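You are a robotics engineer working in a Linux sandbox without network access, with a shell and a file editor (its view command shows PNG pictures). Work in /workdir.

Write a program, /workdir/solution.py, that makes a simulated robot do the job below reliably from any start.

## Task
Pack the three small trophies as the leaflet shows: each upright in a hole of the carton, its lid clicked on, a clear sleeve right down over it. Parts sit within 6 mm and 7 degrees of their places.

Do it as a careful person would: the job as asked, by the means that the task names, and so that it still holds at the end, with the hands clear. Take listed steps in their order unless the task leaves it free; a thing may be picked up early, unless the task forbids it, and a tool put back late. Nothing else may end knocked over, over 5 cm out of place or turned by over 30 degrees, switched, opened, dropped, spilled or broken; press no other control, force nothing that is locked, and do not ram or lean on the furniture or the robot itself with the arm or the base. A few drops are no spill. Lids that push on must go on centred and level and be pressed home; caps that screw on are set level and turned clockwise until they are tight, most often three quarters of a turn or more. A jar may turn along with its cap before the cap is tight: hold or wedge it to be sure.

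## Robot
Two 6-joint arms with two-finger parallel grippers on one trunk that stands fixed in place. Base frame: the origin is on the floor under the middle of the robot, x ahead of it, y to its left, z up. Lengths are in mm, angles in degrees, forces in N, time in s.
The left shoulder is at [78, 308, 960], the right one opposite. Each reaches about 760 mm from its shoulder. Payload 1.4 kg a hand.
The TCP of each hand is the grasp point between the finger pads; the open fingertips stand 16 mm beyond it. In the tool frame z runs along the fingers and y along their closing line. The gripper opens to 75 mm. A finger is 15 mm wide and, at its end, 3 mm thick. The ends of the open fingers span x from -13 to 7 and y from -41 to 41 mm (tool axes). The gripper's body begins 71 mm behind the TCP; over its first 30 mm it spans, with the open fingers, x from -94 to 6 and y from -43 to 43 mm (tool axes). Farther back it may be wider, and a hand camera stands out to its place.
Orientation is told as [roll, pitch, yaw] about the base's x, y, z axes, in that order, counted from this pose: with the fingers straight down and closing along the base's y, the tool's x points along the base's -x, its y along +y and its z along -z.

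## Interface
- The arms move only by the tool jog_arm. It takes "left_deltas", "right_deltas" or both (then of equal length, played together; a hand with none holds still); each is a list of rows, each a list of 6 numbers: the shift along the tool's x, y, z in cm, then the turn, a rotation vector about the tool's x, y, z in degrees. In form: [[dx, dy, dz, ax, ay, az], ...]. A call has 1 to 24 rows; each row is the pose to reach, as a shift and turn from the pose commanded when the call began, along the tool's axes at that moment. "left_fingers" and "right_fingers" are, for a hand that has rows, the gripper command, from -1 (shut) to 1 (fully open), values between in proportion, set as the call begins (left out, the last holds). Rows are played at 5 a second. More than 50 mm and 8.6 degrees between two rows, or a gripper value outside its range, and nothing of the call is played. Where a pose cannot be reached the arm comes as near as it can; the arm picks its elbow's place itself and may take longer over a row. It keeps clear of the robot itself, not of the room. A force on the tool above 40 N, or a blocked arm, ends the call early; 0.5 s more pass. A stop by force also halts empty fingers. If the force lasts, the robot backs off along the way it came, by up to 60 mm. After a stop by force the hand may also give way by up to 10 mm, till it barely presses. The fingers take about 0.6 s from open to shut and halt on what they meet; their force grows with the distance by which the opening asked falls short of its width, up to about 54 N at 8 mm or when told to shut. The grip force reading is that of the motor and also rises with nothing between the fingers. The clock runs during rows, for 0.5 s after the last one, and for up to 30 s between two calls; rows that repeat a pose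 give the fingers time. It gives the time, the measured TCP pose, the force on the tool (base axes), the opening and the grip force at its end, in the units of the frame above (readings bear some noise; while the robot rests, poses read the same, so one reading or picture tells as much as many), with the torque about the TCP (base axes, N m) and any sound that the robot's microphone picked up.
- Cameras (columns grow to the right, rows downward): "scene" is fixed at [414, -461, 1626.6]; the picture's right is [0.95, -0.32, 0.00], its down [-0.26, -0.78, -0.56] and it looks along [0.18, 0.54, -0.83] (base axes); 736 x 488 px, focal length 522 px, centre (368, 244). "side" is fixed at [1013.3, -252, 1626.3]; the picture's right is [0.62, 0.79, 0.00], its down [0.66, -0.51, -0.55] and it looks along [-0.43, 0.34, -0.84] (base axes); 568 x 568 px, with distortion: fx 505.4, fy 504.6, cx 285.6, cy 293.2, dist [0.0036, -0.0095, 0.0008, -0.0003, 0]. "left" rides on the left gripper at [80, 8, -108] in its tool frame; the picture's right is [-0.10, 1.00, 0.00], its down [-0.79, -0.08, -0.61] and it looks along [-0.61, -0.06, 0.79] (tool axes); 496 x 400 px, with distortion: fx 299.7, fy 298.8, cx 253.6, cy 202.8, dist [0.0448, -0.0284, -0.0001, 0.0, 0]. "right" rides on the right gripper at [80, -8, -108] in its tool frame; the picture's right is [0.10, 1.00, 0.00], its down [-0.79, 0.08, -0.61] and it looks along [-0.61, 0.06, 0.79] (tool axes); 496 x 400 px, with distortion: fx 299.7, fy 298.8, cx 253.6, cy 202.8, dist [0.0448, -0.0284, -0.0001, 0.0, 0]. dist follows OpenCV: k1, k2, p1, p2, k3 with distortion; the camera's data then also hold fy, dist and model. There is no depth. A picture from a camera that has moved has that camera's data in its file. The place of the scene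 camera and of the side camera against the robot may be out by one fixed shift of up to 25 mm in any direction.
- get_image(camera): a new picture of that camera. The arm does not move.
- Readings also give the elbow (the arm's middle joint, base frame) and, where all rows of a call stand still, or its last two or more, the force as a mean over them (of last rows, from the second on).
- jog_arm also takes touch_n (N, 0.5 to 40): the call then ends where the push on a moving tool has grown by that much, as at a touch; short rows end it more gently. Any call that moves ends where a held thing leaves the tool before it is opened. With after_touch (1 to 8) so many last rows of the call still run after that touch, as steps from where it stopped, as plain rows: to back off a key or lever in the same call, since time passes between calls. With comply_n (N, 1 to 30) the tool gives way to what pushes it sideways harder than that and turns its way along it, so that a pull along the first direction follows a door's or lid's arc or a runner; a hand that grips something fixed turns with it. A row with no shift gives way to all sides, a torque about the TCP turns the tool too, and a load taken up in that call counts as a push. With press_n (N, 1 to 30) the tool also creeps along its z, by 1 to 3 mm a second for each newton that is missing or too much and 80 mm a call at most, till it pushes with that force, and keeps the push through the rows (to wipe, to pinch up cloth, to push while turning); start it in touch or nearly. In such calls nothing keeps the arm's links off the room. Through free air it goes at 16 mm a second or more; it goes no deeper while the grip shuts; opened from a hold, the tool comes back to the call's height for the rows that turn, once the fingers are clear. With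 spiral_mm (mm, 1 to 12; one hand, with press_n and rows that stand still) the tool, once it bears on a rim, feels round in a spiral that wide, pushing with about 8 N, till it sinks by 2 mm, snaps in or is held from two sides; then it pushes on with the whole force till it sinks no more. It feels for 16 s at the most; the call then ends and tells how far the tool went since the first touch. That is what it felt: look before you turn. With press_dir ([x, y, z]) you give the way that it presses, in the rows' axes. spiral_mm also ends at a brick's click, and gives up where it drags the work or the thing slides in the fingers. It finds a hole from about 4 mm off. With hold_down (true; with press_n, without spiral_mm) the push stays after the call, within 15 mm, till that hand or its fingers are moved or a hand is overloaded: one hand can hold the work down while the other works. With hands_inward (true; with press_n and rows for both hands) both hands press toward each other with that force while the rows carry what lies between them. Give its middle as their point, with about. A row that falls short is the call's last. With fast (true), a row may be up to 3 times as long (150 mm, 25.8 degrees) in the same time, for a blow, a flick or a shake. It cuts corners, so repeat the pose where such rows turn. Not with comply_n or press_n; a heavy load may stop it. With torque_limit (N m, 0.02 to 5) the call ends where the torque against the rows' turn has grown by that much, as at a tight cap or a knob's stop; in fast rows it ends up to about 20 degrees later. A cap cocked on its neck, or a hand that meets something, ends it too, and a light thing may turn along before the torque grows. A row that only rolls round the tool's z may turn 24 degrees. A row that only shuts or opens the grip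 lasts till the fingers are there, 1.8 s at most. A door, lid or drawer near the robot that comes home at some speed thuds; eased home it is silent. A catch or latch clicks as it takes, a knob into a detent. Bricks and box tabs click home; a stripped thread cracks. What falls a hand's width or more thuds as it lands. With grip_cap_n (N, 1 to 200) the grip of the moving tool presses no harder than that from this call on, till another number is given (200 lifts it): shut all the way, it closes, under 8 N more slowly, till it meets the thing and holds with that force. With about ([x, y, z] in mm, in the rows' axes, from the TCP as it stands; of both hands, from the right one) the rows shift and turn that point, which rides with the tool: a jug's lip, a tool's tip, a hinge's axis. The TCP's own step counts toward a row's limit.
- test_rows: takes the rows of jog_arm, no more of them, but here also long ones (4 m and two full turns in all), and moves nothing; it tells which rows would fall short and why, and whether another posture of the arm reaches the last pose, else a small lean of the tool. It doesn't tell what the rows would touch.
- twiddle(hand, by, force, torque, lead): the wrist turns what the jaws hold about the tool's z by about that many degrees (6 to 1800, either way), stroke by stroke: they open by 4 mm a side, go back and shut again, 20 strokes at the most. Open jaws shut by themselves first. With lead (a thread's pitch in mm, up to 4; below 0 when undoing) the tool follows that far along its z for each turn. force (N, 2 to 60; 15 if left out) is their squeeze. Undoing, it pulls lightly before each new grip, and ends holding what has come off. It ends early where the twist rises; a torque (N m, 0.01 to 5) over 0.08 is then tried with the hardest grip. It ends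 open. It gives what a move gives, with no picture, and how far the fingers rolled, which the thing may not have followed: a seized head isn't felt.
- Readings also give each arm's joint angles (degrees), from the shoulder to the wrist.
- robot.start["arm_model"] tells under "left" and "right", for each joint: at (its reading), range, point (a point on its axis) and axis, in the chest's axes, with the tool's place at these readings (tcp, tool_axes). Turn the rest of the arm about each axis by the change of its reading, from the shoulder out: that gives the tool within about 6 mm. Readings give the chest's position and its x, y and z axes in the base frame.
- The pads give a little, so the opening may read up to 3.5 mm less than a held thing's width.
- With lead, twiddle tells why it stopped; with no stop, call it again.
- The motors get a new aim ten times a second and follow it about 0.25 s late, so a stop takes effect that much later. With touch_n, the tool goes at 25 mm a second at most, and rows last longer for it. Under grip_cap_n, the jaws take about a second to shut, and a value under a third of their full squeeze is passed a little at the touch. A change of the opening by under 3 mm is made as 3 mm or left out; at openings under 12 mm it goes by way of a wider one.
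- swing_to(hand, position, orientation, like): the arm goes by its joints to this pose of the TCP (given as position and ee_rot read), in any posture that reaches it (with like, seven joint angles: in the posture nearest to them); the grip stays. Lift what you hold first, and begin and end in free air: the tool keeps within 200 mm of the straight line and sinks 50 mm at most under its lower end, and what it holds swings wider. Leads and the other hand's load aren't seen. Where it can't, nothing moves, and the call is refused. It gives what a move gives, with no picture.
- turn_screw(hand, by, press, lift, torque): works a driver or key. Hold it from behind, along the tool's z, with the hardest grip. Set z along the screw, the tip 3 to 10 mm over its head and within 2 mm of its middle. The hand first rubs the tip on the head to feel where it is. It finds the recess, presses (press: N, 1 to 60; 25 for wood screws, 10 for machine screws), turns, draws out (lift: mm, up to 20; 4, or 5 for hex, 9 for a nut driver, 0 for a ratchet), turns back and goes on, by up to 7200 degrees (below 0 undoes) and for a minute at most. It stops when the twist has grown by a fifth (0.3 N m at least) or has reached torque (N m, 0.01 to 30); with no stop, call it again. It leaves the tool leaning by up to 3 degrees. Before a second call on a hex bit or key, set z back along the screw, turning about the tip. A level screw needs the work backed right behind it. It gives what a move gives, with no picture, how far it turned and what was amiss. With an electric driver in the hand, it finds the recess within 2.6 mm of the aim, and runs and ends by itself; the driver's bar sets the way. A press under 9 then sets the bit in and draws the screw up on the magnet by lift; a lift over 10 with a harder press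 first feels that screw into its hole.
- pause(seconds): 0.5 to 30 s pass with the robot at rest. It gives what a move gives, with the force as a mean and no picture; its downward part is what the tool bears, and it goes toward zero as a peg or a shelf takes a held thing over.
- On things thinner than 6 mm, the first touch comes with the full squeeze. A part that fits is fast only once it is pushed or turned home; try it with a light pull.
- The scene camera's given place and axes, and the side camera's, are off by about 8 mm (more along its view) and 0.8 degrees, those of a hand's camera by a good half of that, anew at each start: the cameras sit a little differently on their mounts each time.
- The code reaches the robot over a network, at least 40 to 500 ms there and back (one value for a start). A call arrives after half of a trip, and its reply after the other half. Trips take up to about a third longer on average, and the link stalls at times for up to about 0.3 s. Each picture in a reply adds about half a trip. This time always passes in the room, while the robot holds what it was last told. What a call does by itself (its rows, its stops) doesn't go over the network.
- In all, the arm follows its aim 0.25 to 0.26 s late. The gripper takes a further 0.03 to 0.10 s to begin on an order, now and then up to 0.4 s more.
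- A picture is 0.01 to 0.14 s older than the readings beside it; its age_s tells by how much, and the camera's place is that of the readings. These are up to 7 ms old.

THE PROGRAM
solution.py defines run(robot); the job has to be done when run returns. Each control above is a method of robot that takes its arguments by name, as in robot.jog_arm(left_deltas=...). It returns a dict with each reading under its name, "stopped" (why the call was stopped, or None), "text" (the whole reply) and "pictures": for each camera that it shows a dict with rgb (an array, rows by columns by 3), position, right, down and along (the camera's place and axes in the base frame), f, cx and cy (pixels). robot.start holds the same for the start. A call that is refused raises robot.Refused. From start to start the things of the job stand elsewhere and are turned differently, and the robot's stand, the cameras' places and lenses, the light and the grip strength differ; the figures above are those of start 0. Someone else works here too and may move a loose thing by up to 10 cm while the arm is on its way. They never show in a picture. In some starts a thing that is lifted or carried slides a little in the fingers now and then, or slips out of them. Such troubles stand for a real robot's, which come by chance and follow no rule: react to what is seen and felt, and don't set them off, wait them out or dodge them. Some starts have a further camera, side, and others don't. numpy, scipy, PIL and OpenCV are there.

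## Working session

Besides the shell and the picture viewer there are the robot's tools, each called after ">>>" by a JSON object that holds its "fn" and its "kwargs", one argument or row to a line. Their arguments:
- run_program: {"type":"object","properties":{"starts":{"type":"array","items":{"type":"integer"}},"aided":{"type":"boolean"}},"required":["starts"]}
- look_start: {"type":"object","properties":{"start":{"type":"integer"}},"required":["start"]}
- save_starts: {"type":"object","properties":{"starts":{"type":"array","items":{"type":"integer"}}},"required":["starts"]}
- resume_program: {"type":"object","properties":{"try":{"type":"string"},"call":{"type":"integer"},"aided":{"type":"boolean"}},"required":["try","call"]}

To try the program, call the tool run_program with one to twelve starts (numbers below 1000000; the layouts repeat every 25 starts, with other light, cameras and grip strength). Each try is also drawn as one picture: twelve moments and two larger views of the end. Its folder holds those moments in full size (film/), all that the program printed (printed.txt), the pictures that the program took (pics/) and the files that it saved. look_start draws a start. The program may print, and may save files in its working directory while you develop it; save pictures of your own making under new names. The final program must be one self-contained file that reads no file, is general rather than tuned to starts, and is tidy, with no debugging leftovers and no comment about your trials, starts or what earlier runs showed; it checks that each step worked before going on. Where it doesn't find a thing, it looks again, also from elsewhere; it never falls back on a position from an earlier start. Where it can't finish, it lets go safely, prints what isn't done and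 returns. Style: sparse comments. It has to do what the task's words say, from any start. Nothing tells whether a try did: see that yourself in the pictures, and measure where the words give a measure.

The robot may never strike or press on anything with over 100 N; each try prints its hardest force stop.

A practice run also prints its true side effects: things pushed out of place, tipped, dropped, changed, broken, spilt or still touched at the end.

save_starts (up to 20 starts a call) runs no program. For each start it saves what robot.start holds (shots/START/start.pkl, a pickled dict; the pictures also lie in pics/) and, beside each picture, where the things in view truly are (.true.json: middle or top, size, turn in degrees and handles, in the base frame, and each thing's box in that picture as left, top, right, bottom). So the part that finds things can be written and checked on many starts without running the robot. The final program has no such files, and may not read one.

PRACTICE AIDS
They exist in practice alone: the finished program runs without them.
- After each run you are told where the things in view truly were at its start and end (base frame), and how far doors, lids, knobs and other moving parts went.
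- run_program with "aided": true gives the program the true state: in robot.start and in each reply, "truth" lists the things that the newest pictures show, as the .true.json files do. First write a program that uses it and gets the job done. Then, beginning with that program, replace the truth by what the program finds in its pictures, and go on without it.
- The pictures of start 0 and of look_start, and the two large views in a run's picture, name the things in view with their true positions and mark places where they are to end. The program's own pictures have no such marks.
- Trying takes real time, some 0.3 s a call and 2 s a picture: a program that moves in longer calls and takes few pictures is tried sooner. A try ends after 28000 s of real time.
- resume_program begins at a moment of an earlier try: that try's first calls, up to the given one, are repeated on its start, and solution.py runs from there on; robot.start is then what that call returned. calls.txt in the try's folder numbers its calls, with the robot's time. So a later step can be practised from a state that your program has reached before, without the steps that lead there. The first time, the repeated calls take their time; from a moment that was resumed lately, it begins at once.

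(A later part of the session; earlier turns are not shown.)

```bash
cd /workdir && cat src/g_job.py
```

```text
# ---------------------------------------------------------------- the job

GRIP_FORCE = {"trophy": 25, "lid": 200, "sleeve": 10}
LIFT = {"trophy": 70, "lid": 40, "sleeve": 40}
# Heights over its seat at which a part is lined up; from ENTRY on, the seat guides it.
STOPS = {"trophy": (50, 28), "lid": (28, 12), "sleeve": (178, 102, 22)}
ENTRY = {"trophy": 15, "lid": 3, "sleeve": 7}
# What the other hand looks at meanwhile: heights over the seat, radius, and from what distance and elevation.
WATCHED = {"trophy": ((35, 70, 140), 25, 220, 45), "lid": ((-15, 25), 22, 160, 30), "sleeve": ((15, 25, 160), 36, 260, 35)}
MOST_TROUBLES = 20


class Job(Scene):
    def __init__(self, robot):
        super().__init__(robot)
        self.vacated, self.in_a_row = [], 0

    def look_post(self, arm, part, tool, gap):
        """A posture just short of a grasp from which the part shows well."""
        pitch, back = grid([0, -15, 15, -30, 30, -45, 45], [APPROACH, APPROACH + 30])
        q = arm.inverse(tool @ turn("y", pitch) @ shift(z=-back))
        able = [0, *np.flatnonzero((arm.room(q) > 3) & (self.clearance(arm, q, gap) > 15))]
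        shown = [len(in_sight(part, self.last_view[arm].imagined(q[i], gap), self.things)[0]) for i in able]
        return q[able][np.argmax(np.minimum(shown, 60) - (np.abs(pitch) / 4 + back / 5)[able])]

    def grasp(self, arm, part, tool):
        """Takes a part from where it rests, or from the other hand."""
        other, hold = self.other(arm), inv(tool) @ part.frame
        gap = opening(part.kind, inv(hold))
        for _ in range(4):
            self.travel(arm, self.look_post(arm, part, part.frame @ inv(hold), gap), gap)
            views, prior = (self.watch(arm), gripped(other, 2)) if other.held is part else ([self.picture(arm)], resting(part, 6))
            if self.track(views, [part], [prior]) < 6:
                break
        else:
            raise Trouble(f"the {part.kind} does not keep still")
        tool = part.frame @ inv(hold)
        if lean(inv(tool) @ arm.tool) > 8:
            self.travel(arm, arm.inverse(tool @ shift(z=-APPROACH)))
        for back in (APPROACH / 2, 0):
            arm.glide(tool @ shift(z=-back))
            arm.settle(tool @ shift(z=-back), within=1.3, tries=2)
        arm.send([arm.aim], 0, grip_cap_n=GRIP_FORCE[part.kind])
        height = along(inv(hold), 6)[2]
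        if abs(arm.gap - width(part.kind, inv(hold))) > 6:
            self.let_go(arm, gap)
            raise Trouble(f"the {arm.side} hand missed the {part.kind}")
        hold = inv(arm.tool) @ part.frame @ shift(z=height)
        centred = shift(*hold[:3, 3] * [1, 0, 1]) @ turn("y", np.degrees(np.arctan2(hold[0, 2], hold[2, 2])))
        part.frame = arm.tool @ moved_onto(hold, centred) @ shift(z=-height)
        arm.take(part)

    def let_go(self, arm, least_gap=0.0):
        arm.held = None
        arm.send([arm.aim], max(arm.gap + 20, least_gap))
        arm.glide(arm.tool @ shift(z=-APPROACH))

    def rate_seat(self, arm, part, cell, grips):
        return self.rate(arm, part, self.seat(part.kind, cell), grips, STOPS[part.kind][0], 6 if part.kind == "lid" else 1)

    def rank_cells(self, kind):
        """A handicap for each open cell: how much harder the others get once it is filled."""
        ghosts = {cell: Thing(kind, self.seat(kind, cell)) for cell in self.open_cells(kind)}

        def effort(cell):
            return np.mean([min(8, self.rate_seat(arm, ghosts[cell], cell, SETTING_HOLDS[kind])[0].min()) for arm in self.arms])

        now, harm = {cell: effort(cell) for cell in ghosts}, {}
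        for cell, ghost in ghosts.items():
            self.things.append(ghost)
            harm[cell] = sum(effort(later) - now[later] for later in ghosts if later != cell)
            self.things.pop()
        return harm

    def setting_costs(self, arm, part, cells):
        return np.min([self.rate_seat(arm, part, cell, SETTING_HOLDS[part.kind])[0] + handicap for cell, handicap in cells.items()], 0)

    def fetch(self, parts, cells):
        """Picks up the part that takes the least trouble to get to one of the cells."""
        kind, options = parts[0].kind, []
        sets = {arm: self.setting_costs(arm, parts[0], cells) for arm in self.arms}
        for arm, part in itertools.product(self.arms, parts):
            lift = STOPS[kind][0] if self.over_carton(part) else LIFT[kind]
            # A part at the end of the reach goes first, while the way to it is free.
            urgency = max(min(norm((part.frame - a.base)[:2, 3]) for a in self.arms) - 720, 0) / 4
            # A part held low has to change hands once, one held by its top twice; the last resort is to put it down on the way.
            for grips, onward in ((SETTING_HOLDS, sets[arm]), (LOW_HOLDS, sets[self.other(arm)].min() + 3.5), (TOP_HOLDS, sets[arm].min() + 7)):
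                if kind in grips:
                    costs, tools = self.rate(arm, part, part.frame, grips[kind], lift)
                    costs += np.minimum(onward, 20) - urgency + self.in_a_row * (self.random.random(len(costs)) + self.random.random())
                    options.append((costs.min(), arm, part, tools[costs.argmin()], lift))
        cost, arm, part, tool, lift = min(options, key=lambda option: option[0])
        if cost == np.inf:
            raise Trouble(f"no {kind} can be reached")
        self.park(self.other(arm))
        self.grasp(arm, part, tool)
        if lean(part.frame) < 5 and not self.over_carton(part):
            self.vacated.append(part.frame[:3, 3])
        arm.glide(shift(z=lift) @ arm.tool)

    def over_carton(self, part):
        return (np.abs(place(inv(self.carton.frame), part.middle)[0, :2]) < [135, 55]).all()

    def hand_over(self, giver, cells):
        taker, part = self.other(giver), giver.held
        if part.kind not in LOW_HOLDS:
            meeting = None
        elif at_top(part.kind, inv(giver.hold)):
            grips = LOW_HOLDS[part.kind]
            meeting = self.meeting(giver, grips, 2 * np.abs(grips[:, 2, 2] - 0.3) + self.setting_costs(giver, part, cells).min())
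        else:
            meeting = self.meeting(giver, SETTING_HOLDS[part.kind], self.setting_costs(taker, part, cells))
        if meeting is None:
            return self.put_down(giver)
        gives, takes = meeting
        self.park(taker)
        self.travel(giver, giver.inverse(gives))
        self.grasp(taker, part, giver.tool @ inv(gives) @ takes)
        self.let_go(giver)
        self.park(giver)

    def put_down(self, arm):
        """Lays the held part on a free spot, if it can be where the other hand reaches it."""
        part, options = arm.held, []
        for spot in [*self.vacated, *place(self.bench, self.random.uniform([180, -90, 0], [400, 130, 0], (60, 3)))]:
            frame = shift(*spot) @ turn("z", self.random.uniform(0, 360)) @ (LYING_TROPHY if part.kind == "trophy" else np.eye(4))
            if self.distance(place(frame, part.skin()) * [1, 1, 0] + along(self.bench, 32) * UP, [part]).min() > 15:
                costs, tools = self.rate(arm, part, frame, inv(arm.hold)[None], 60)
                again = self.rate(self.other(arm), part, frame, SETTING_HOLDS[part.kind], 60)[0].min()
                options.append((costs[0] + min(again, 10), tools[0]))
        cost, tool = min(options, key=lambda option: option[0], default=(np.inf, None))
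        if cost == np.inf:
            raise Trouble(f"no room to put the {part.kind} down")
        self.park(self.other(arm))
        self.travel(arm, arm.inverse(shift(z=60) @ tool))
        arm.glide(tool)
        self.let_go(arm)

    def line_up(self, arm, cell, measure, height, within):
        """Brings the held part over its seat, as the cameras see them; returns the tool's pose at the seat."""
        part = arm.held
        for _ in range(5):
            surprise = measure()
            seat = self.seat(part.kind, cell)
            goal, off = moved_onto(part.frame, seat) @ inv(arm.hold), inv(seat) @ part.frame
            if norm(off[:2, 3]) > 4 or lean(off) > 2:
                arm.glide(shift(z=height) @ goal)
            arm.settle(shift(z=height) @ goal, arm.hold[:3, 3], 0.7 * within)
            if surprise < 5 and norm(off[:2, 3]) < 2 * within and lean(off) < 2 * within:
                return goal
        raise Trouble(f"the {part.kind} will not line up")

    def lower(self, arm, cell, measure):
        part = arm.held
        stops, entry = STOPS[part.kind], ENTRY[part.kind]
        for height, lower in zip(stops, stops[1:]):
            arm.glide(shift(z=lower) @ self.line_up(arm, cell, measure, height, 3))
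        goal = self.line_up(arm, cell, measure, stops[-1], 1.5)
        for height in np.linspace(stops[-1], entry, 5)[1:]:
            arm.settle(shift(z=height) @ goal, arm.hold[:3, 3], 1.2, 2)
        if (inv(self.seat(part.kind, cell)) @ part.frame)[2, 3] > entry + 4:
            raise Trouble(f"the {part.kind} does not go in")
        if part.kind == "lid":
            if not arm.press(part.frame[:3, 3], 22):
                raise Trouble("the lid does not click")
            self.clicked.add(cell)
        else:
            arm.glide(shift(z=-1) @ goal, 0.2)
            if (inv(self.seat(part.kind, cell)) @ part.frame)[2, 3] > 5:
                raise Trouble(f"the {part.kind} does not go right down")

    def watch_posts(self, arm, cell, tool):
        """Two postures from which the other hand sees the held part go into its seat."""
        part, watcher = arm.held, self.other(arm)
        heights, radius, distance, elevation = WATCHED[part.kind]
        points = place(self.seat(part.kind, cell), np.vstack([radius * SQUARE + z * UP for z in heights]))
        busy = arm.inverse(np.array([*shift(z=STOPS[part.kind][::-1]) @ tool, tool, tool @ shift(z=-APPROACH)]))
        own, eyes, posts = [part] + [t for t in self.things if t.cell == cell], [(tool @ arm.mount)[:3, 3]], []
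        for _ in range(2):
            q = self.viewpoint(self.last_view[watcher], points, distance, elevation, eyes, own, busy)
            if q is not None:
                posts.append(q)
                eyes = [(watcher.forward(q) @ watcher.mount)[:3, 3]]
        return posts

    def set_in(self, arm, cell, tool):
        """Sets the held part in its place while the other hand watches."""
        part, watcher = arm.held, self.other(arm)
        base, hover = self.placed("trophy", cell) if part.kind == "lid" else self.carton, shift(z=STOPS[part.kind][0]) @ tool
        self.park(watcher)
        self.travel(arm, arm.inverse(hover))
        posts = self.watch_posts(arm, cell, tool)
        if posts:
            self.travel(watcher, posts[0], OPEN)
        try:
            self.lower(arm, cell, lambda: self.track(self.watch(arm, posts), [part, base], [gripped(arm), resting(base, 4)]))
        except Trouble:
            arm.glide(shift(z=max(hover[2, 3] - arm.tool[2, 3], 5)) @ arm.tool)
            raise
        part.cell, part.frame = cell, moved_onto(part.frame, self.seat(part.kind, cell))
        self.let_go(arm)
        self.track(self.watch(arm, posts), [part, base], [resting(part, 1.5, 5), resting(base, 3)])
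        if not self.seated(part, cell):
            self.clicked -= {cell} if part.kind == "lid" else set()
            raise Trouble(f"the {part.kind} did not stay in its place")

    def advance(self, kind):
        """Takes the next step toward having one more part of a kind in its place."""
        cells, arm = self.rank_cells(kind), next((arm for arm in self.arms if arm.held), None)
        if arm is None:
            parts = [part for part in self.all(kind) if part.cell is None]
            if not parts:
                raise Trouble(f"a {kind} is nowhere to be seen")
            return self.fetch([part for part in parts if self.over_carton(part)] or parts, cells)
        if arm.held.kind != kind:
            return self.put_down(arm)
        rated = {cell: self.rate_seat(arm, arm.held, cell, inv(arm.hold)[None]) for cell in cells}
        cell = min(cells, key=lambda cell: rated[cell][0][0] + cells[cell])
        costs, tools = rated[cell]
        return self.set_in(arm, cell, tools[0]) if costs[0] < np.inf else self.hand_over(arm, cells)

    def pack(self):
        self.explore()
        troubles, fresh = 0, False
        for _ in range(70):
            try:
                if not fresh:
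                    self.survey(widely=self.in_a_row > 1)
                    fresh = True
                kind = next((kind for kind in PARTS if self.open_cells(kind)), None)
                if kind is None:
                    return
                self.advance(kind)
                self.in_a_row = 0
            except Trouble as trouble:
                print(f"Trying again: {trouble}.")
                troubles, self.in_a_row, fresh = troubles + 1, self.in_a_row + 1, False
                if troubles > MOST_TROUBLES or self.in_a_row > 4:
                    break
        raise Trouble("too much went wrong")

    def withdraw(self):
        for arm in sorted(self.arms, key=lambda arm: arm.held is not None):
            with contextlib.suppress(Trouble):
                if arm.held:
                    self.put_down(arm)
                self.park(arm)


def run(robot):
    job = Job(robot)
    try:
        job.pack()
    except (Trouble, robot.Refused) as trouble:
        print(f"Giving up: {trouble}.")
    job.withdraw()
    missing = [f"{kind} in cell {cell + 1}" for kind in PARTS for cell in range(3) if not job.placed(kind, cell)]
    print("Not done: " + ", ".join(missing) + "." if missing else "All three trophies are packed.")
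```

```bash
cd /workdir && cat src/c_calib.py src/d_see.py
```

```text
# ---------------------------------------------------------------- pictures and calibration

def camera_frame(picture):
    axes = np.array([picture["right"], picture["down"], picture["along"]]).T
    return pose(Rotation.from_matrix(axes).as_matrix(), picture["position"])


def sample(image, pixels, how=cv2.INTER_LINEAR):
    flat = np.nan_to_num(pixels).reshape(-1, pixels.shape[-2], 2).astype(np.float32)
    return cv2.remap(image, flat, None, how).reshape(pixels.shape[:-1] + image.shape[2:])


def ramp(value, low, high):
    return np.clip((value - low) / (high - low), 0, 1)


GREEN, GOLD, BLUE, BROWN, CLEAR, EDGE = range(6)


class View:
    """An undistorted picture of a hand camera, with the state of both arms as it was taken."""

    def __init__(self, picture, arm, other):
        self.lens = np.array([[picture["f"], 0, picture["cx"] - 0.5], [0, picture.get("fy", picture["f"]), picture["cy"] - 0.5], [0, 0, 1]])
        raw = np.ascontiguousarray(picture["rgb"], np.uint8)
        self.rgb, self.covered = (cv2.undistort(a, self.lens, np.array(picture.get("dist", np.zeros(5)))) for a in (raw, np.ones_like(raw[..., 0])))
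        arm.note(camera_frame(picture) @ inv(arm.nominal_mount))
        self.arm, self.bent, self.gap = arm, arm.bent, arm.gap
        self.other_state = other, other.bent, other.gap
        self.spots = self.cached = None

    @property
    def frame(self):
        return self.arm.forward(self.bent + self.arm.offsets) @ self.arm.mount

    @property
    def other(self):
        arm, bent, gap = self.other_state
        return arm, bent + arm.offsets, gap

    def imagined(self, q, gap):
        """A stand-in for the view from another posture, good for telling what would be in sight."""
        view, other = copy.copy(self), self.other_state[0]
        view.bent, view.gap, view.other_state = q - self.arm.offsets, gap, (other, other.bent, other.gap)
        view.cached = None, None, view.free(2).astype(np.float32)
        return view

    def pixels(self, seen):
        return (seen @ self.lens.T)[..., :2] / np.maximum(seen[..., 2:], 1e-3)

    def project(self, points):
        return self.pixels(place(inv(self.frame), points))

    def rays(self, pixels):
        return unit(vec(pixels[..., 0], pixels[..., 1], 1) @ inv(self.lens).T @ self.frame[:3, :3].T)

    def on_plane(self, pixels, height):
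        eye, rays = self.frame[:3, 3], self.rays(pixels)
        return eye + rays * (height - eye[2]) / np.minimum(rays[..., 2:], -1e-3)

    def free(self, margin):
        """Mask of the pixels that the camera's own hand leaves free."""
        mask = np.zeros(self.rgb.shape[:2], np.uint8)
        mask[1:-1, 1:-1] = 1
        blocks = [vec(*grid([-94, 7], [-62, 62], [-64, -90]))]
        for s, i in itertools.product((-1, 1), range(len(FINGER_Z) - 1)):
            blocks.append(np.vstack([vec([7, 7, -FINGER_BACK[k]], s * (self.gap / 2 + np.array([0, FINGER_THICK[k], 0])), FINGER_Z[k])
                                     for k in (i, i + 1)]))
        for block in blocks:
            corners = self.pixels(place(inv(self.arm.mount), block))
            cv2.fillConvexPoly(mask, cv2.convexHull(corners.round().astype(np.int32)), 0)
        mask[1:] = np.minimum.accumulate(mask[1:], 0)
        return cv2.erode(mask * self.covered, np.ones((2 * margin + 1,) * 2, np.uint8))

    def layers(self):
        """The smoothed picture, how well each pixel matches each colour, and the free mask."""
        if self.cached is None:
            smooth, free = cv2.GaussianBlur(self.rgb.astype(np.float32), (0, 0), 0.7), self.free(2)
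            top = smooth.max(2)
            grey = (top - smooth.min(2) < 0.3 * top) & (top > 60) & (top < 240) & (free > 0)
            cast = np.median(smooth[grey] / smooth[grey].mean(1, keepdims=True), 0) if grey.sum() > 2000 else 1
            r, g, b = np.moveaxis(smooth / cast, -1, 0)
            warm = (np.minimum(r, g) - b) / (top + 15)
            colours = [ramp((g - r - 0.1 * b) / (g + 12), 0.1, 0.3),
                       np.maximum(ramp(warm, 0.2, 0.38) * ramp(r / (g + 1), 0.85, 0.97), ramp(r, 235, 250) * ramp(warm, 0.03, 0.12)),
                       ramp((b - np.maximum(r, g)) / (b + 12), 0.12, 0.35),
                       ramp((r - b) / (r + 12), 0.1, 0.3),
                       cv2.GaussianBlur(np.clip(8 * (b - r) / (b + r + 20), -2, 2), (0, 0), 1)]
            self.cached = smooth, np.dstack(colours).astype(np.float16), free.astype(np.float32)
        return self.cached

    def colour(self, which):
        return self.layers()[1][..., which].astype(np.float32)

    def edges(self):
        """For each pixel a complex number: how clear an edge is there, and twice the heading of its level normal."""
        green = self.layers()[0][..., 1]
        (rows, columns), (down, right) = np.indices(green.shape), np.gradient(green)
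        normal = vec(right, down, -right * columns - down * rows) @ (self.lens @ self.frame[:3, :3].T @ [1, 1j, 0])
        steep = right ** 2 + down ** 2
        return steep / (steep + (1 + 0.01 * green) ** 2) * normal ** 2 / (np.abs(normal) ** 2 + 1e-9)

    def features(self):
        if self.spots is None:
            sift = cv2.SIFT_create(900, contrastThreshold=0.012, enable_precise_upscale=True)
            points, marks = sift.detectAndCompute(cv2.cvtColor(self.rgb, cv2.COLOR_RGB2GRAY), self.free(8))
            keep = [i for i, p in enumerate(points) if p.size < 9]
            self.spots = np.array([points[i].pt for i in keep]).reshape(-1, 2)
            self.marks = np.sqrt(marks[keep] / marks[keep].sum(1, keepdims=True)) if keep else np.zeros((0, 128))
        return self.spots, self.marks


class Calibration:
    """Finds joint offsets and camera mounts that make the hand cameras' pictures agree with each other."""

    SPREAD = np.tile([0.5, 1, 1, 5, 5, 5, 6, 6, 10, 0.6, 0.6, 0.6, 5, 8, 5, 0.2, 0.2, 0.01], 2)
    # The outer edge of a finger as its camera sees it: height along the tool's z, thickness.
    FINGER_EDGE = np.array([[12, 2.3], [-13, 6.9], [-44, 20.1], [-54, 23.45]])

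    def __init__(self, arms):
        self.arms, self.views, self.matches, self.finger_edges = arms, [], [], {}

    def add(self, view):
        spots, marks = view.features()
        if len(spots) < 10:
            return
        starts = np.cumsum([0] + [len(v.spots) for v in self.views])
        rays, eye, mine = view.rays(spots), view.frame[:3, 3], np.arange(len(spots))
        for start, earlier in zip(starts, self.views):
            base = eye - earlier.frame[:3, 3]
            likeness = marks @ earlier.marks.T
            theirs = likeness.argmax(1)
            best, good = likeness[mine, theirs], likeness.argmax(0)[theirs] == mine
            likeness[mine, theirs] = 0
            good &= 1 - best < 0.55 * (1 - likeness.max(1))
            good &= np.abs((unit(np.cross(base, rays)) * earlier.rays(earlier.spots[theirs])).sum(1)) < 0.2
            if good.sum() >= 6 and norm(base) > 15:
                self.matches.append(np.c_[starts[-1] + mine[good], start + theirs[good]])
        self.views.append(view)

    def measure_fingers(self, arm, views):
        """Places the camera on its hand by the open fingers, which stand out in the mean of many pictures."""
        mean = cv2.GaussianBlur(np.mean([v.rgb.max(2) for v in views], 0).astype(np.float32), (0, 0), 0.7)
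        edge = np.vstack([np.linspace(a, b, 12)[1:-1] for a, b in zip(self.FINGER_EDGE, self.FINGER_EDGE[1:])])
        slope = np.repeat(np.diff(self.FINGER_EDGE, axis=0), 10, 0)
        half, pixels = views[0].gap / 2, views[0].pixels
        points = np.vstack([vec(7, s * (half + edge[:, 1]), edge[:, 0]) for s in (-1, 1)] + [vec(7, [-half - 0.5, half + 0.5] * 3, 13.8)])
        tangents = unit(np.vstack([vec(0, slope[:, 1], s * slope[:, 0]) for s in (-1, 1)] + [vec(0, np.ones(6), 0)]))

        def outline(error):
            to_camera = inv(arm.nominal_mount @ from_step(error))
            at = pixels(place(to_camera, points))
            return at, unit(pixels(place(to_camera, points + tangents)) - at)[..., ::-1] * [1, -1]

        errors = vec(*grid(np.arange(-14, 14.1, 1), np.arange(-14, 14.1, 1), np.arange(-24, 24.1, 2)), 0, 0, 0)
        at, normals = outline(errors)
        error = errors[np.tanh((sample(mean, at + 3 * normals) - sample(mean, at - 3 * normals)) / 40).sum(1).argmax()]
        for reach in (5, 2.5):
            at, normals = outline(error)
            steps = np.arange(-reach, reach + 0.01, 0.1)
            lines = at[:, None] + normals[:, None] * steps[:, None]
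            rise = sample(mean, lines + normals[:, None], cv2.INTER_CUBIC) - sample(mean, lines - normals[:, None], cv2.INTER_CUBIC)
            found = at + normals * steps[rise.argmax(1), None]

            def misses(error, found=found, normals=normals):
                return ((outline(error)[0] - found) * normals).sum(-1)

            for _ in range(4):
                miss = misses(error)
                slopes = (misses(error + 1e-3 * np.eye(6)[:3]) - miss).T * 1e3
                weights = 1 / (1 + (3 * miss / reach) ** 2)
                error = error - np.r_[np.linalg.solve(slopes.T * weights @ slopes, slopes.T * weights @ miss), 0, 0, 0]
        if np.median(np.abs(misses(error))) < 0.8:
            arm.mount_error, self.finger_edges[arm] = error, misses

    def solve(self, new_views, gates):
        """Bundle adjustment; `gates` are the shrinking pixel errors up to which a match counts."""
        for view in new_views:
            self.add(view)
        if not self.matches:
            raise Trouble("the hand cameras' pictures have nothing in common")
        matches = np.vstack(self.matches)
        owner = np.repeat(np.arange(len(self.views)), [len(v.spots) for v in self.views])
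        seen = np.vstack([(v.spots - v.lens[:2, 2]) / np.diag(v.lens)[:2] for v in self.views])
        bent, side = np.array([v.bent for v in self.views]), np.array([self.arms.index(v.arm) for v in self.views])
        x = np.concatenate([np.r_[arm.offsets, arm.mount_error, arm.base_error] for arm in self.arms])

        def cameras(x):
            out = np.zeros((len(bent), 4, 4))
            for k, (arm, own) in enumerate(zip(self.arms, x.reshape(2, -1))):
                arm.correct(own)
                out[side == k] = arm.forward(bent[side == k] + arm.offsets) @ arm.mount
            return out

        for gate in gates:
            frames = cameras(x)[owner]
            rays, eyes = unit(np.einsum("nij,nj->ni", frames[:, :3, :3], vec(*seen.T, 1))), frames[:, :3, 3]
            first, second = (np.cross(eyes[matches[:, 0]] - eyes[matches[:, 1]], rays[m]) for m in matches.T)
            off = 300 * (first * rays[matches[:, 1]]).sum(1) / np.sqrt((first ** 2 + second ** 2).sum(1))
            good = matches[np.abs(off) < gate]
            if len(good) < 30:
                raise Trouble("the hand cameras' pictures do not agree")
            if gate > 4:
                used, track = good.ravel(), np.repeat(np.arange(len(good)), 2)
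            else:
                labels = connected_components(sparse.coo_matrix((np.ones(len(good)), good.T), (len(seen),) * 2), directed=False)[1]
                used = np.unique(good)
                track = np.unique(labels[used], return_inverse=True)[1]
            gather = sparse.csr_matrix((np.ones(len(used)), (track, np.arange(len(used)))))

            def per_track(square, right):
                square, right = ((gather @ a.reshape(len(used), -1)).reshape(-1, *a.shape[1:]) for a in (square, right))
                return np.linalg.solve(square + 1e-9 * np.eye(3), right)[track]

            def reproject(x):
                frames = cameras(x)[owner[used]]
                local = np.einsum("nji,nj->ni", frames[:, :3, :3], points - frames[:, :3, 3])
                return 300 * (local[:, :2] / local[:, 2:] - seen[used]), local

            across, pull = np.eye(3) - rays[used, :, None] * rays[used, None, :], np.ones((len(used), 1, 1))
            for _ in range(4):
                points = per_track(across * pull, across @ eyes[used, :, None] * pull)[..., 0]
                miss, local = reproject(x)
                trust = (local[:, 2] > 80) * (local[:, 2] < 4000) / (1 + (miss ** 2).sum(1) / (gate / 3) ** 2)
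                pull = (trust * (300 / np.maximum(local[:, 2], 80)) ** 2 + 1e-6)[:, None, None]
            by_point = np.concatenate([np.tile(np.eye(2), (len(used), 1, 1)), -(local[:, :2] / local[:, 2:])[..., None]], -1)
            by_point = 300 / local[:, 2, None, None] * by_point @ frames[used, :3, :3].transpose(0, 2, 1)
            system = np.stack([(reproject(x + e)[0] - miss) * 1e3 for e in 1e-3 * np.eye(len(x))] + [miss], -1)
            by_point, system = (a * np.sqrt(trust)[:, None, None] for a in (by_point, system))
            flipped = by_point.transpose(0, 2, 1)
            rows = [(system - by_point @ per_track(flipped @ by_point, flipped @ system)).reshape(-1, len(x) + 1), np.c_[np.eye(len(x)), x] / self.SPREAD[:, None]]
            for arm, misses in self.finger_edges.items():
                own = 18 * self.arms.index(arm) + np.arange(6, 12)
                edge = misses(x[own])
                block = np.zeros((len(edge), len(x) + 1))
                block[:, own], block[:, -1] = (misses(x[own] + 1e-3 * np.eye(6)) - edge).T * 1e3, edge
                rows.append(block / np.sqrt(1 + edge ** 2)[:, None])
            rows = np.vstack(rows)
            x -= np.linalg.solve(rows[:, :-1].T @ rows[:, :-1], rows[:, :-1].T @ rows[:, -1])
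        cameras(x)
        return np.median(norm(miss, axis=1)), trust.sum()


# ---------------------------------------------------------------- finding things

# What is seen of the turned parts: lower height, its radius, upper height, its radius, colour.
SURFACES = {
    "trophy": [(0, 8, 3, 8, GOLD), (3, 6.5, 22, 6.5, GOLD), (22, 8, 26, 8, GOLD), (26, 8, 60, 17, None), (60, 17, 108, 20, None), (108, 18, 149, 21.2, GREEN)],
    "lid": [(0, 18, 4, 18, None), (4, 24, 8.5, 24, GOLD), (8.5, 19.5, 11.5, 19.5, GOLD), (11.5, 14.5, 14.5, 14.5, GOLD),
            (14.5, 9, 17.5, 9, GOLD), (17.5, 4, 21, 4, None), (21, 7, 33.5, 7, GOLD), (33.5, 6.5, 37.5, 2, GOLD)],
    "sleeve": [(0, 34.6, 160, 34.6, CLEAR)],
}
SQUARE = np.array([(1, 0, 0), (0, 1, 0), (-1, 0, 0), (0, -1, 0)], float)


def radial(angles):
    return vec(np.cos(np.radians(angles)), np.sin(np.radians(angles)), 0)


def edge(points, tangents, outward, colour):
    return np.hstack([*np.broadcast_arrays(points, tangents, outward), np.full((len(points), 1), colour)])


def ring(centre, radius, colour):
    out = radial(np.linspace(0, 360, int(8 + 1.3 * radius), endpoint=False))
    return edge(centre + radius * out, np.cross(UP, out), out, colour)


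def side_of(centre, half, out, colour, spacing, inset, side=1):
    way = np.cross(UP, out)
    reach = np.abs(way) @ half - inset
    return edge(centre + half * out + way * np.linspace(-reach, reach, int(2 * reach / spacing))[:, None], way, side * out, colour)


def outline(kind, eye):
    """The edges of a thing that show from an eye: points, their normals square to the line of sight, colours."""
    edges = []
    if kind == "crate":
        edges = [side_of(52 * UP, vec(142, 107, 0), out, BLUE, 10, 30) for out in SQUARE]
    elif kind == "carton":
        for out in SQUARE:
            half = vec(123, 42, 0)
            edges.append(side_of(UP * CARTON_TOP * (out @ (eye - half * out) < 0), half, out, BROWN, 12, 5))
            for cell in CELLS:
                behind = out @ (eye - cell) > CELL_HALF
                edges.append(side_of(cell + UP * (CARTON_TOP if behind else CELL_FLOOR), vec(CELL_HALF, CELL_HALF, 0), out, BROWN, 9, 8, -1))
        edges += [ring(cell + HOLE_MOUTH * UP, HOLE_RADIUS, BROWN) for cell in CELLS]
    else:
        for z0, r0, z1, r1, colour in (s for s in SURFACES[kind] if s[4] is not None):
            slope = (r1 - r0) / (z1 - z0)
            spread = np.degrees(np.arccos(np.clip((r0 + slope * (eye[2] - z0)) / norm(eye[:2]), -1, 1)))
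            heights = np.linspace(0, z1 - z0, 2 + int(2 * (z1 - z0 - 2) ** 0.5))[1:-1, None]
            for out in radial(heading(eye) + np.array([-spread, spread])):
                edges.append(edge(r0 * out + z0 * UP + heights * (UP + slope * out), UP + slope * out, out, colour))
            edges += [ring(z0 * UP, r0, colour), ring(z1 * UP, r1, colour)]
    points, tangents, outward, colours = np.split(np.vstack(edges), [3, 6, 9], 1)
    sight, colours = unit(points - eye), colours[:, 0].astype(int)
    normals = unit(np.cross(tangents, sight))
    normals *= np.sign((normals * outward).sum(1, keepdims=True))
    if kind == "crate":
        points, shown = points + 8 * normals, normals[:, 2] > -0.3
    elif kind == "carton":
        top = points + sight * ((CARTON_TOP - points[:, 2]) / np.minimum(sight[:, 2], -1e-3))[:, None]
        top[:, 0] -= CELL_PITCH * np.round(points[:, 0] / CELL_PITCH)
        shown = (np.abs(points[:, :2]) > [122, 41]).any(1) | (np.abs(top[:, :2]).max(1) < CELL_HALF + 0.1)
    else:
        profile = np.array([s[:4] for s in SURFACES[kind]], float).reshape(-1, 2)
        rays = (points + 0.3 * normals)[:, None] + sight[:, None] * np.arange(-60, 61, 1.5)[:, None]
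        inside = norm(rays[..., :2], axis=-1) < np.interp(rays[..., 2], *profile.T, -1, -1)
        near_rim = (points[:, 2] == profile[-1, 0]) & (eye[2] > profile[-1, 0] + 15) & (kind != "lid") & inside.any(1)
        colours[near_rim] = EDGE
        shown = ~inside.any(1) | near_rim
    return points[shown], normals[shown], colours[shown]


def edge_candidates(view, points, normals, colours, reach):
    """The best few edges across each outline point: their offsets along its normal, and how well they suit it."""
    smooth = view.layers()[0]
    offsets = np.arange(-reach, reach + 0.01, 0.2 if reach < 6 else 0.4)
    lines = view.project(points[:, None] + normals[:, None] * offsets[:, None])
    across = unit(lines[:, -1] - lines[:, 0])[:, None]
    sideways = across[..., ::-1] * [1, -1]
    inner, outer = (sum(sample(smooth, lines + s * across + t * sideways) for t in (-1.5, 0, 1.5)) / 3 for s in (-0.75, 0.75))
    step = ndimage.gaussian_filter1d(norm(outer - inner, axis=-1), 1.2)
    suits = np.full(step.shape, 0.7)
    for colour in set(colours) - {EDGE}:
        own, layer = colours == colour, view.colour(colour)
        depths = (-2, -5) if colour == GREEN else (-2.2,)
        within = np.max([sample(layer, lines[own] + d * across[own]) for d in depths], 0)
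        suits[own] = np.clip((0.6 if colour == CLEAR else 0.2) + 1.5 * (within - sample(layer, lines[own] + 2.2 * across[own])), 0.05, 1)
    merit = suits * step ** 2 / (step ** 2 + (5 + 0.02 * (inner + outer).mean(-1)) ** 2) * sample(view.layers()[2], lines)
    merit[:, 1:-1] *= (step[:, 1:-1] > step[:, :-2]) & (step[:, 1:-1] >= step[:, 2:])
    best = 1 + np.argsort(-merit[:, 1:-1], 1)[:, :4]
    return offsets[best], np.take_along_axis(merit, best, 1)


def hidden(eye, points, things, arm, q, gap):
    """Which points lie behind one of the things or an arm."""
    rays = points[..., None, :] + (eye - points)[..., None, :] * np.linspace(0.12, 0.97, 26)[:, None] ** 2
    blocked = arm.distance(rays, q, gap) < 4
    for thing in things:
        near = norm(rays - thing.middle, axis=-1) < (85 if thing.kind in SHAPES else 200)
        if thing.kind != "sleeve" and near.any():
            blocked[near] |= thing.distance(rays[near]) < 0.5
    return blocked.any(-1)


def in_sight(thing, view, others):
    """The part of a thing's outline that a view shows, in the base frame."""
    eye = view.frame[:3, 3]
    points, normals, colours = outline(thing.kind, place(inv(thing.frame), eye)[0])
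    points, normals = place(thing.frame, points), normals @ thing.frame[:3, :3].T
    shown = sample(view.layers()[2], view.project(points)) > 0.99
    if shown.any():
        shown[shown] = ~hidden(eye, points[shown], [t for t in others if t is not thing], *view.other)
    return points[shown], normals[shown], colours[shown]


def roam(thing, views, prior, others):
    """Draws frames round the expected one and closes in on those that have the thing's colours just within its outline."""
    expected, pivot, spread = prior
    tests = []
    for view in views:
        points, normals, colours = in_sight(thing, view, others)
        for colour in set(colours) - {EDGE}:
            own = colours == colour
            spots = np.vstack([points[own] + depth * normals[own] for depth in (-5, -1.5, 1.5, 5)])
            tests.append((view, view.colour(colour) * view.layers()[2], spots, np.repeat([1, 1, -1, -1], own.sum())))
    if not tests:
        return
    draw, mean, scatter = np.random.default_rng(0), np.zeros(6), np.diag(np.square(spread))
    for count in (500, 300, 200, 150, 100):
        steps = draw.multivariate_normal(mean, scatter, count)
        moves = pivot @ from_step(steps) @ inv(pivot)
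        score = sum(sample(layer, view.pixels(place(inv(view.frame) @ moves, spots))) @ signs for view, layer, spots, signs in tests)
        best = steps[np.argsort(((steps / spread) ** 2).sum(1) - score)[:15]]
        mean, scatter = best[:4].mean(0), np.cov(best.T) + np.diag(np.square(spread)) / 400
    thing.frame = pivot @ from_step(mean) @ inv(pivot) @ expected


def fit(things, views, priors, others, reach, starts=1):
    """Moves things till their outlines lie on edges of the pictures, and rates each match.

    A prior is the expected frame, a pivot frame and the spread of the shift and turn about that pivot.
    Every view but the first may be off by a small shift of its own, and in each an outline may look a little wider.
    """
    swells = [0.6] * len(things)
    spread = np.concatenate([p[2] for p in priors] + [[0.01] * 3 + swells] + [[1.2] * 3 + swells] * (len(views) - 1))
    state, rows = np.zeros(len(spread)), []
    for k, (thing, (expected, pivot, _)) in enumerate(zip(things, priors)):
        state[6 * k:6 * k + 6] = to_step(inv(pivot) @ thing.frame @ inv(expected) @ pivot)
        centre = (thing.frame @ inv(expected) @ pivot)[:3, 3]
        thing.match = thing.seen = 0
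        for j, view in enumerate(views):
            points, normals, colours = in_sight(thing, view, others)
            if len(points) > 5:
                slopes = np.zeros((len(points), len(spread)))
                slopes[:, 6 * k:6 * k + 6] = np.hstack([normals @ pivot[:3, :3], np.radians(np.cross(points - centre, normals)) @ pivot[:3, :3]])
                own = slopes[:, 6 * len(things) + (3 + len(things)) * j:]
                own[:, :3], own[:, 3 + k] = normals, 1
                noise = np.hypot(0.4, norm(points - view.frame[:3, 3], axis=1) / 400)
                rows.append((slopes, noise, np.full(len(points), k), *edge_candidates(view, points, normals, colours, reach)))
    if not rows:
        return
    slopes, noise, owner, offsets, merits = (np.concatenate(column) for column in zip(*rows))
    guesses = np.random.default_rng(0).normal(size=(starts, len(spread))) * spread
    guesses *= np.minimum(1, np.linspace(0, 0.7 * reach, starts) / np.sqrt(np.mean((guesses @ slopes.T) ** 2, 1)))[:, None]
    stray, share = 0.15, 0.3
    for blur in reach * np.array([0.2, 0.2, 0.14, 0.1, 0.07, 0.05, 0.03, 0, 0, 0]):
        variance = noise ** 2 + blur ** 2
        likely = merits * np.exp(-(offsets - (guesses @ slopes.T)[..., None]) ** 2 / (2 * variance[:, None]))
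        weights = share * likely / ((stray + likely.sum(-1)) * variance)[..., None]
        system = slopes.T * weights.sum(-1)[:, None] @ slopes + np.diag(spread ** -2)
        guesses = np.linalg.solve(system, ((weights * offsets).sum(-1) @ slopes - state / spread ** 2)[..., None])[..., 0]
    best = (share * np.log(stray + likely.max(-1)).sum(1) - (((state + guesses) / spread) ** 2).sum(1) / 2).argmax()
    for k, (thing, (expected, pivot, _)) in enumerate(zip(things, priors)):
        thing.frame = pivot @ from_step((state + guesses[best])[6 * k:6 * k + 6]) @ inv(pivot) @ expected
        normals, hits = slopes[owner == k, 6 * k:6 * k + 3], likely[best, owner == k].max(-1)
        # The match is that of the direction in which the outline fits worst.
        met = normals.T * hits @ normals + 8 * np.eye(3) * hits.sum() / (len(hits) + 20)
        thing.seen, thing.match = len(hits), linalg.eigvalsh(met, normals.T @ normals + 8 * np.eye(3))[0]


def probes(kind):
    """Groups of points at which a colour speaks for a thing (positive weight) or against it."""
    round_ = radial(np.arange(0, 360, 12))
    across = (round_ @ [1, -1j, 0]) ** 2
    if kind == "crate":
        rim = np.vstack([side_of(52 * UP, vec(138, 103, 0), out, BLUE, 30, 20)[:, :3] for out in SQUARE])
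        return [(rim, BLUE, 1), (rim * [1.2, 1.26, 1], BLUE, -1)]
    if kind == "carton":
        walls = np.vstack([vec(*grid(np.linspace(-110, 110, 8), [-40.5, 40.5]), 30), vec(*grid(np.linspace(-121.5, 121.5, 4), [-25, 0, 25]), 30)])
        return [(walls, BROWN, 1), ((CELLS[:, None] + 24 * round_[::5] + 30 * UP).reshape(-1, 3), BROWN, -1)]
    if kind == "trophy":
        heights, widths = np.array([2, 12, 24, 38, 52, 66, 80, 100]), np.array([4, 3, 4, 8, 13, 16, 18, 17])
        return [(vec(0, *grid([-12, 0, 12], [110, 128, 145])), GREEN, 0.7), (vec(0, [-30, -30, -10, 10, 30, 30], [120, 145, 160, 160, 145, 120]), GREEN, -0.4),
                *[(vec(0, s * widths, heights), BROWN, 0.3) for s in (-1, 0, 1)], *[(vec(0, s * (widths + 17), heights), BROWN, -0.3) for s in (-1, 1)]]
    if kind == "lid":
        return [(14 * round_[::2] + 10 * UP, GOLD, 0.7), (36 * round_[::2] + 10 * UP, GOLD, -0.7), (23 * round_ + 5 * UP, EDGE, across)]
    return [(33.5 * round_ + z * UP, EDGE, across) for z in (1, 55, 105, SLEEVE_HEIGHT - 2)]


def search(kind, views, stances, others, count, corner, extent):
    """The likeliest frames of a thing within an area, given the heights and turns that it may rest in."""
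    cell = 3.0
    size = tuple(int(e / cell) for e in extent)
    height, width = views[0].rgb.shape[:2]
    pixels, weights = vec(np.arange(4, width, 8), np.arange(4, height, 8)[:, None]), {}
    for view in views:
        steepness = np.maximum(-view.rays(pixels)[..., 2], 0)
        ground = view.on_plane(pixels[steepness > 0.4], corner[2, 3] + 25)
        steepness[steepness > 0.4] *= ~hidden(view.frame[:3, 3], ground, others, *view.other)
        weights[view] = view.layers()[2] * cv2.resize(np.float32(ramp(steepness, 0.3, 1) ** 2), (width, height))

    @functools.cache
    def layer(view, colour):
        values = view.edges() if colour == EDGE else view.colour(colour)
        return cv2.blur(np.float32(vec(values.real, values.imag, 1)), (3, 3)) * weights[view][..., None]

    @functools.cache
    def plan(colour, level):
        total, floor = 0, corner @ shift(z=level)
        for view in views:
            warp = view.lens @ (inv(view.frame) @ floor)[:3, [0, 1, 3]] * [cell, cell, 1]
            above = view.frame[2, 3] > floor[2, 3] + 30
            total += cv2.warpPerspective(layer(view, colour), warp, size, flags=cv2.INTER_LINEAR | cv2.WARP_INVERSE_MAP) * above
        return (total[..., 0] + 1j * total[..., 1]) / (total[..., 2] + (0.5 if colour == EDGE else 0.1))

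    sectors = 12 if kind == "trophy" else 1
    best, which = np.zeros((sectors, *size[::-1]), np.float32), np.zeros((sectors, *size[::-1]), int)
    for i, stance in enumerate(stances):
        score, sector = 0, i * sectors // len(stances)
        for points, colour, weight in probes(kind):
            turned = np.exp(-2j * np.radians(heading((corner @ stance)[:3, 0]))) if colour == EDGE else 1
            shares = np.full(len(points), turned * weight / len(points), np.complex64)
            for (x, y, z), share in zip(np.round(place(stance, points) / [cell, cell, 5]).astype(int), shares):
                score += np.roll((share * plan(colour, 5 * z)).real, (-y, -x), (0, 1))
        which[sector, score > best[sector]] = i
        best[sector] = np.maximum(best[sector], score)
    peaks = np.argwhere((best == ndimage.maximum_filter(best, (3, 13, 13), mode="wrap")) & (best > 0.1))
    return [corner @ shift(cell * x, cell * y) @ stances[which[k, y, x]] for k, y, x in sorted(peaks, key=lambda p: -best[tuple(p)])[:count]]


def resting(thing, slide, rise=1.5):
    """The prior of a thing that may have slid about on what it rests on."""
    tilt = 2.0 if thing.kind == "trophy" or lean(thing.frame) > 20 else 0.5
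    return thing.frame, shift(*thing.middle if lean(thing.frame) > 20 else thing.frame[:3, 3]), [slide, slide, rise, tilt, tilt, slide / 2]


def gripped(arm, slack=0.6):
    """The prior of a held thing, which may have slid and swung but stays midway between the pads."""
    centre = along(arm.hold, along(inv(arm.hold), 6)[2])
    return arm.tool @ shift(y=-centre[1]) @ arm.hold, arm.tool @ shift(z=6), [4, slack, 4, 1.5, 6, 1.5]


def locate(thing, views, prior, others, reach=8):
    roam(thing, views, prior, others)
    fit([thing], views, [prior], others, reach, 20)
    fit([thing], views, [prior], others, 4)
```

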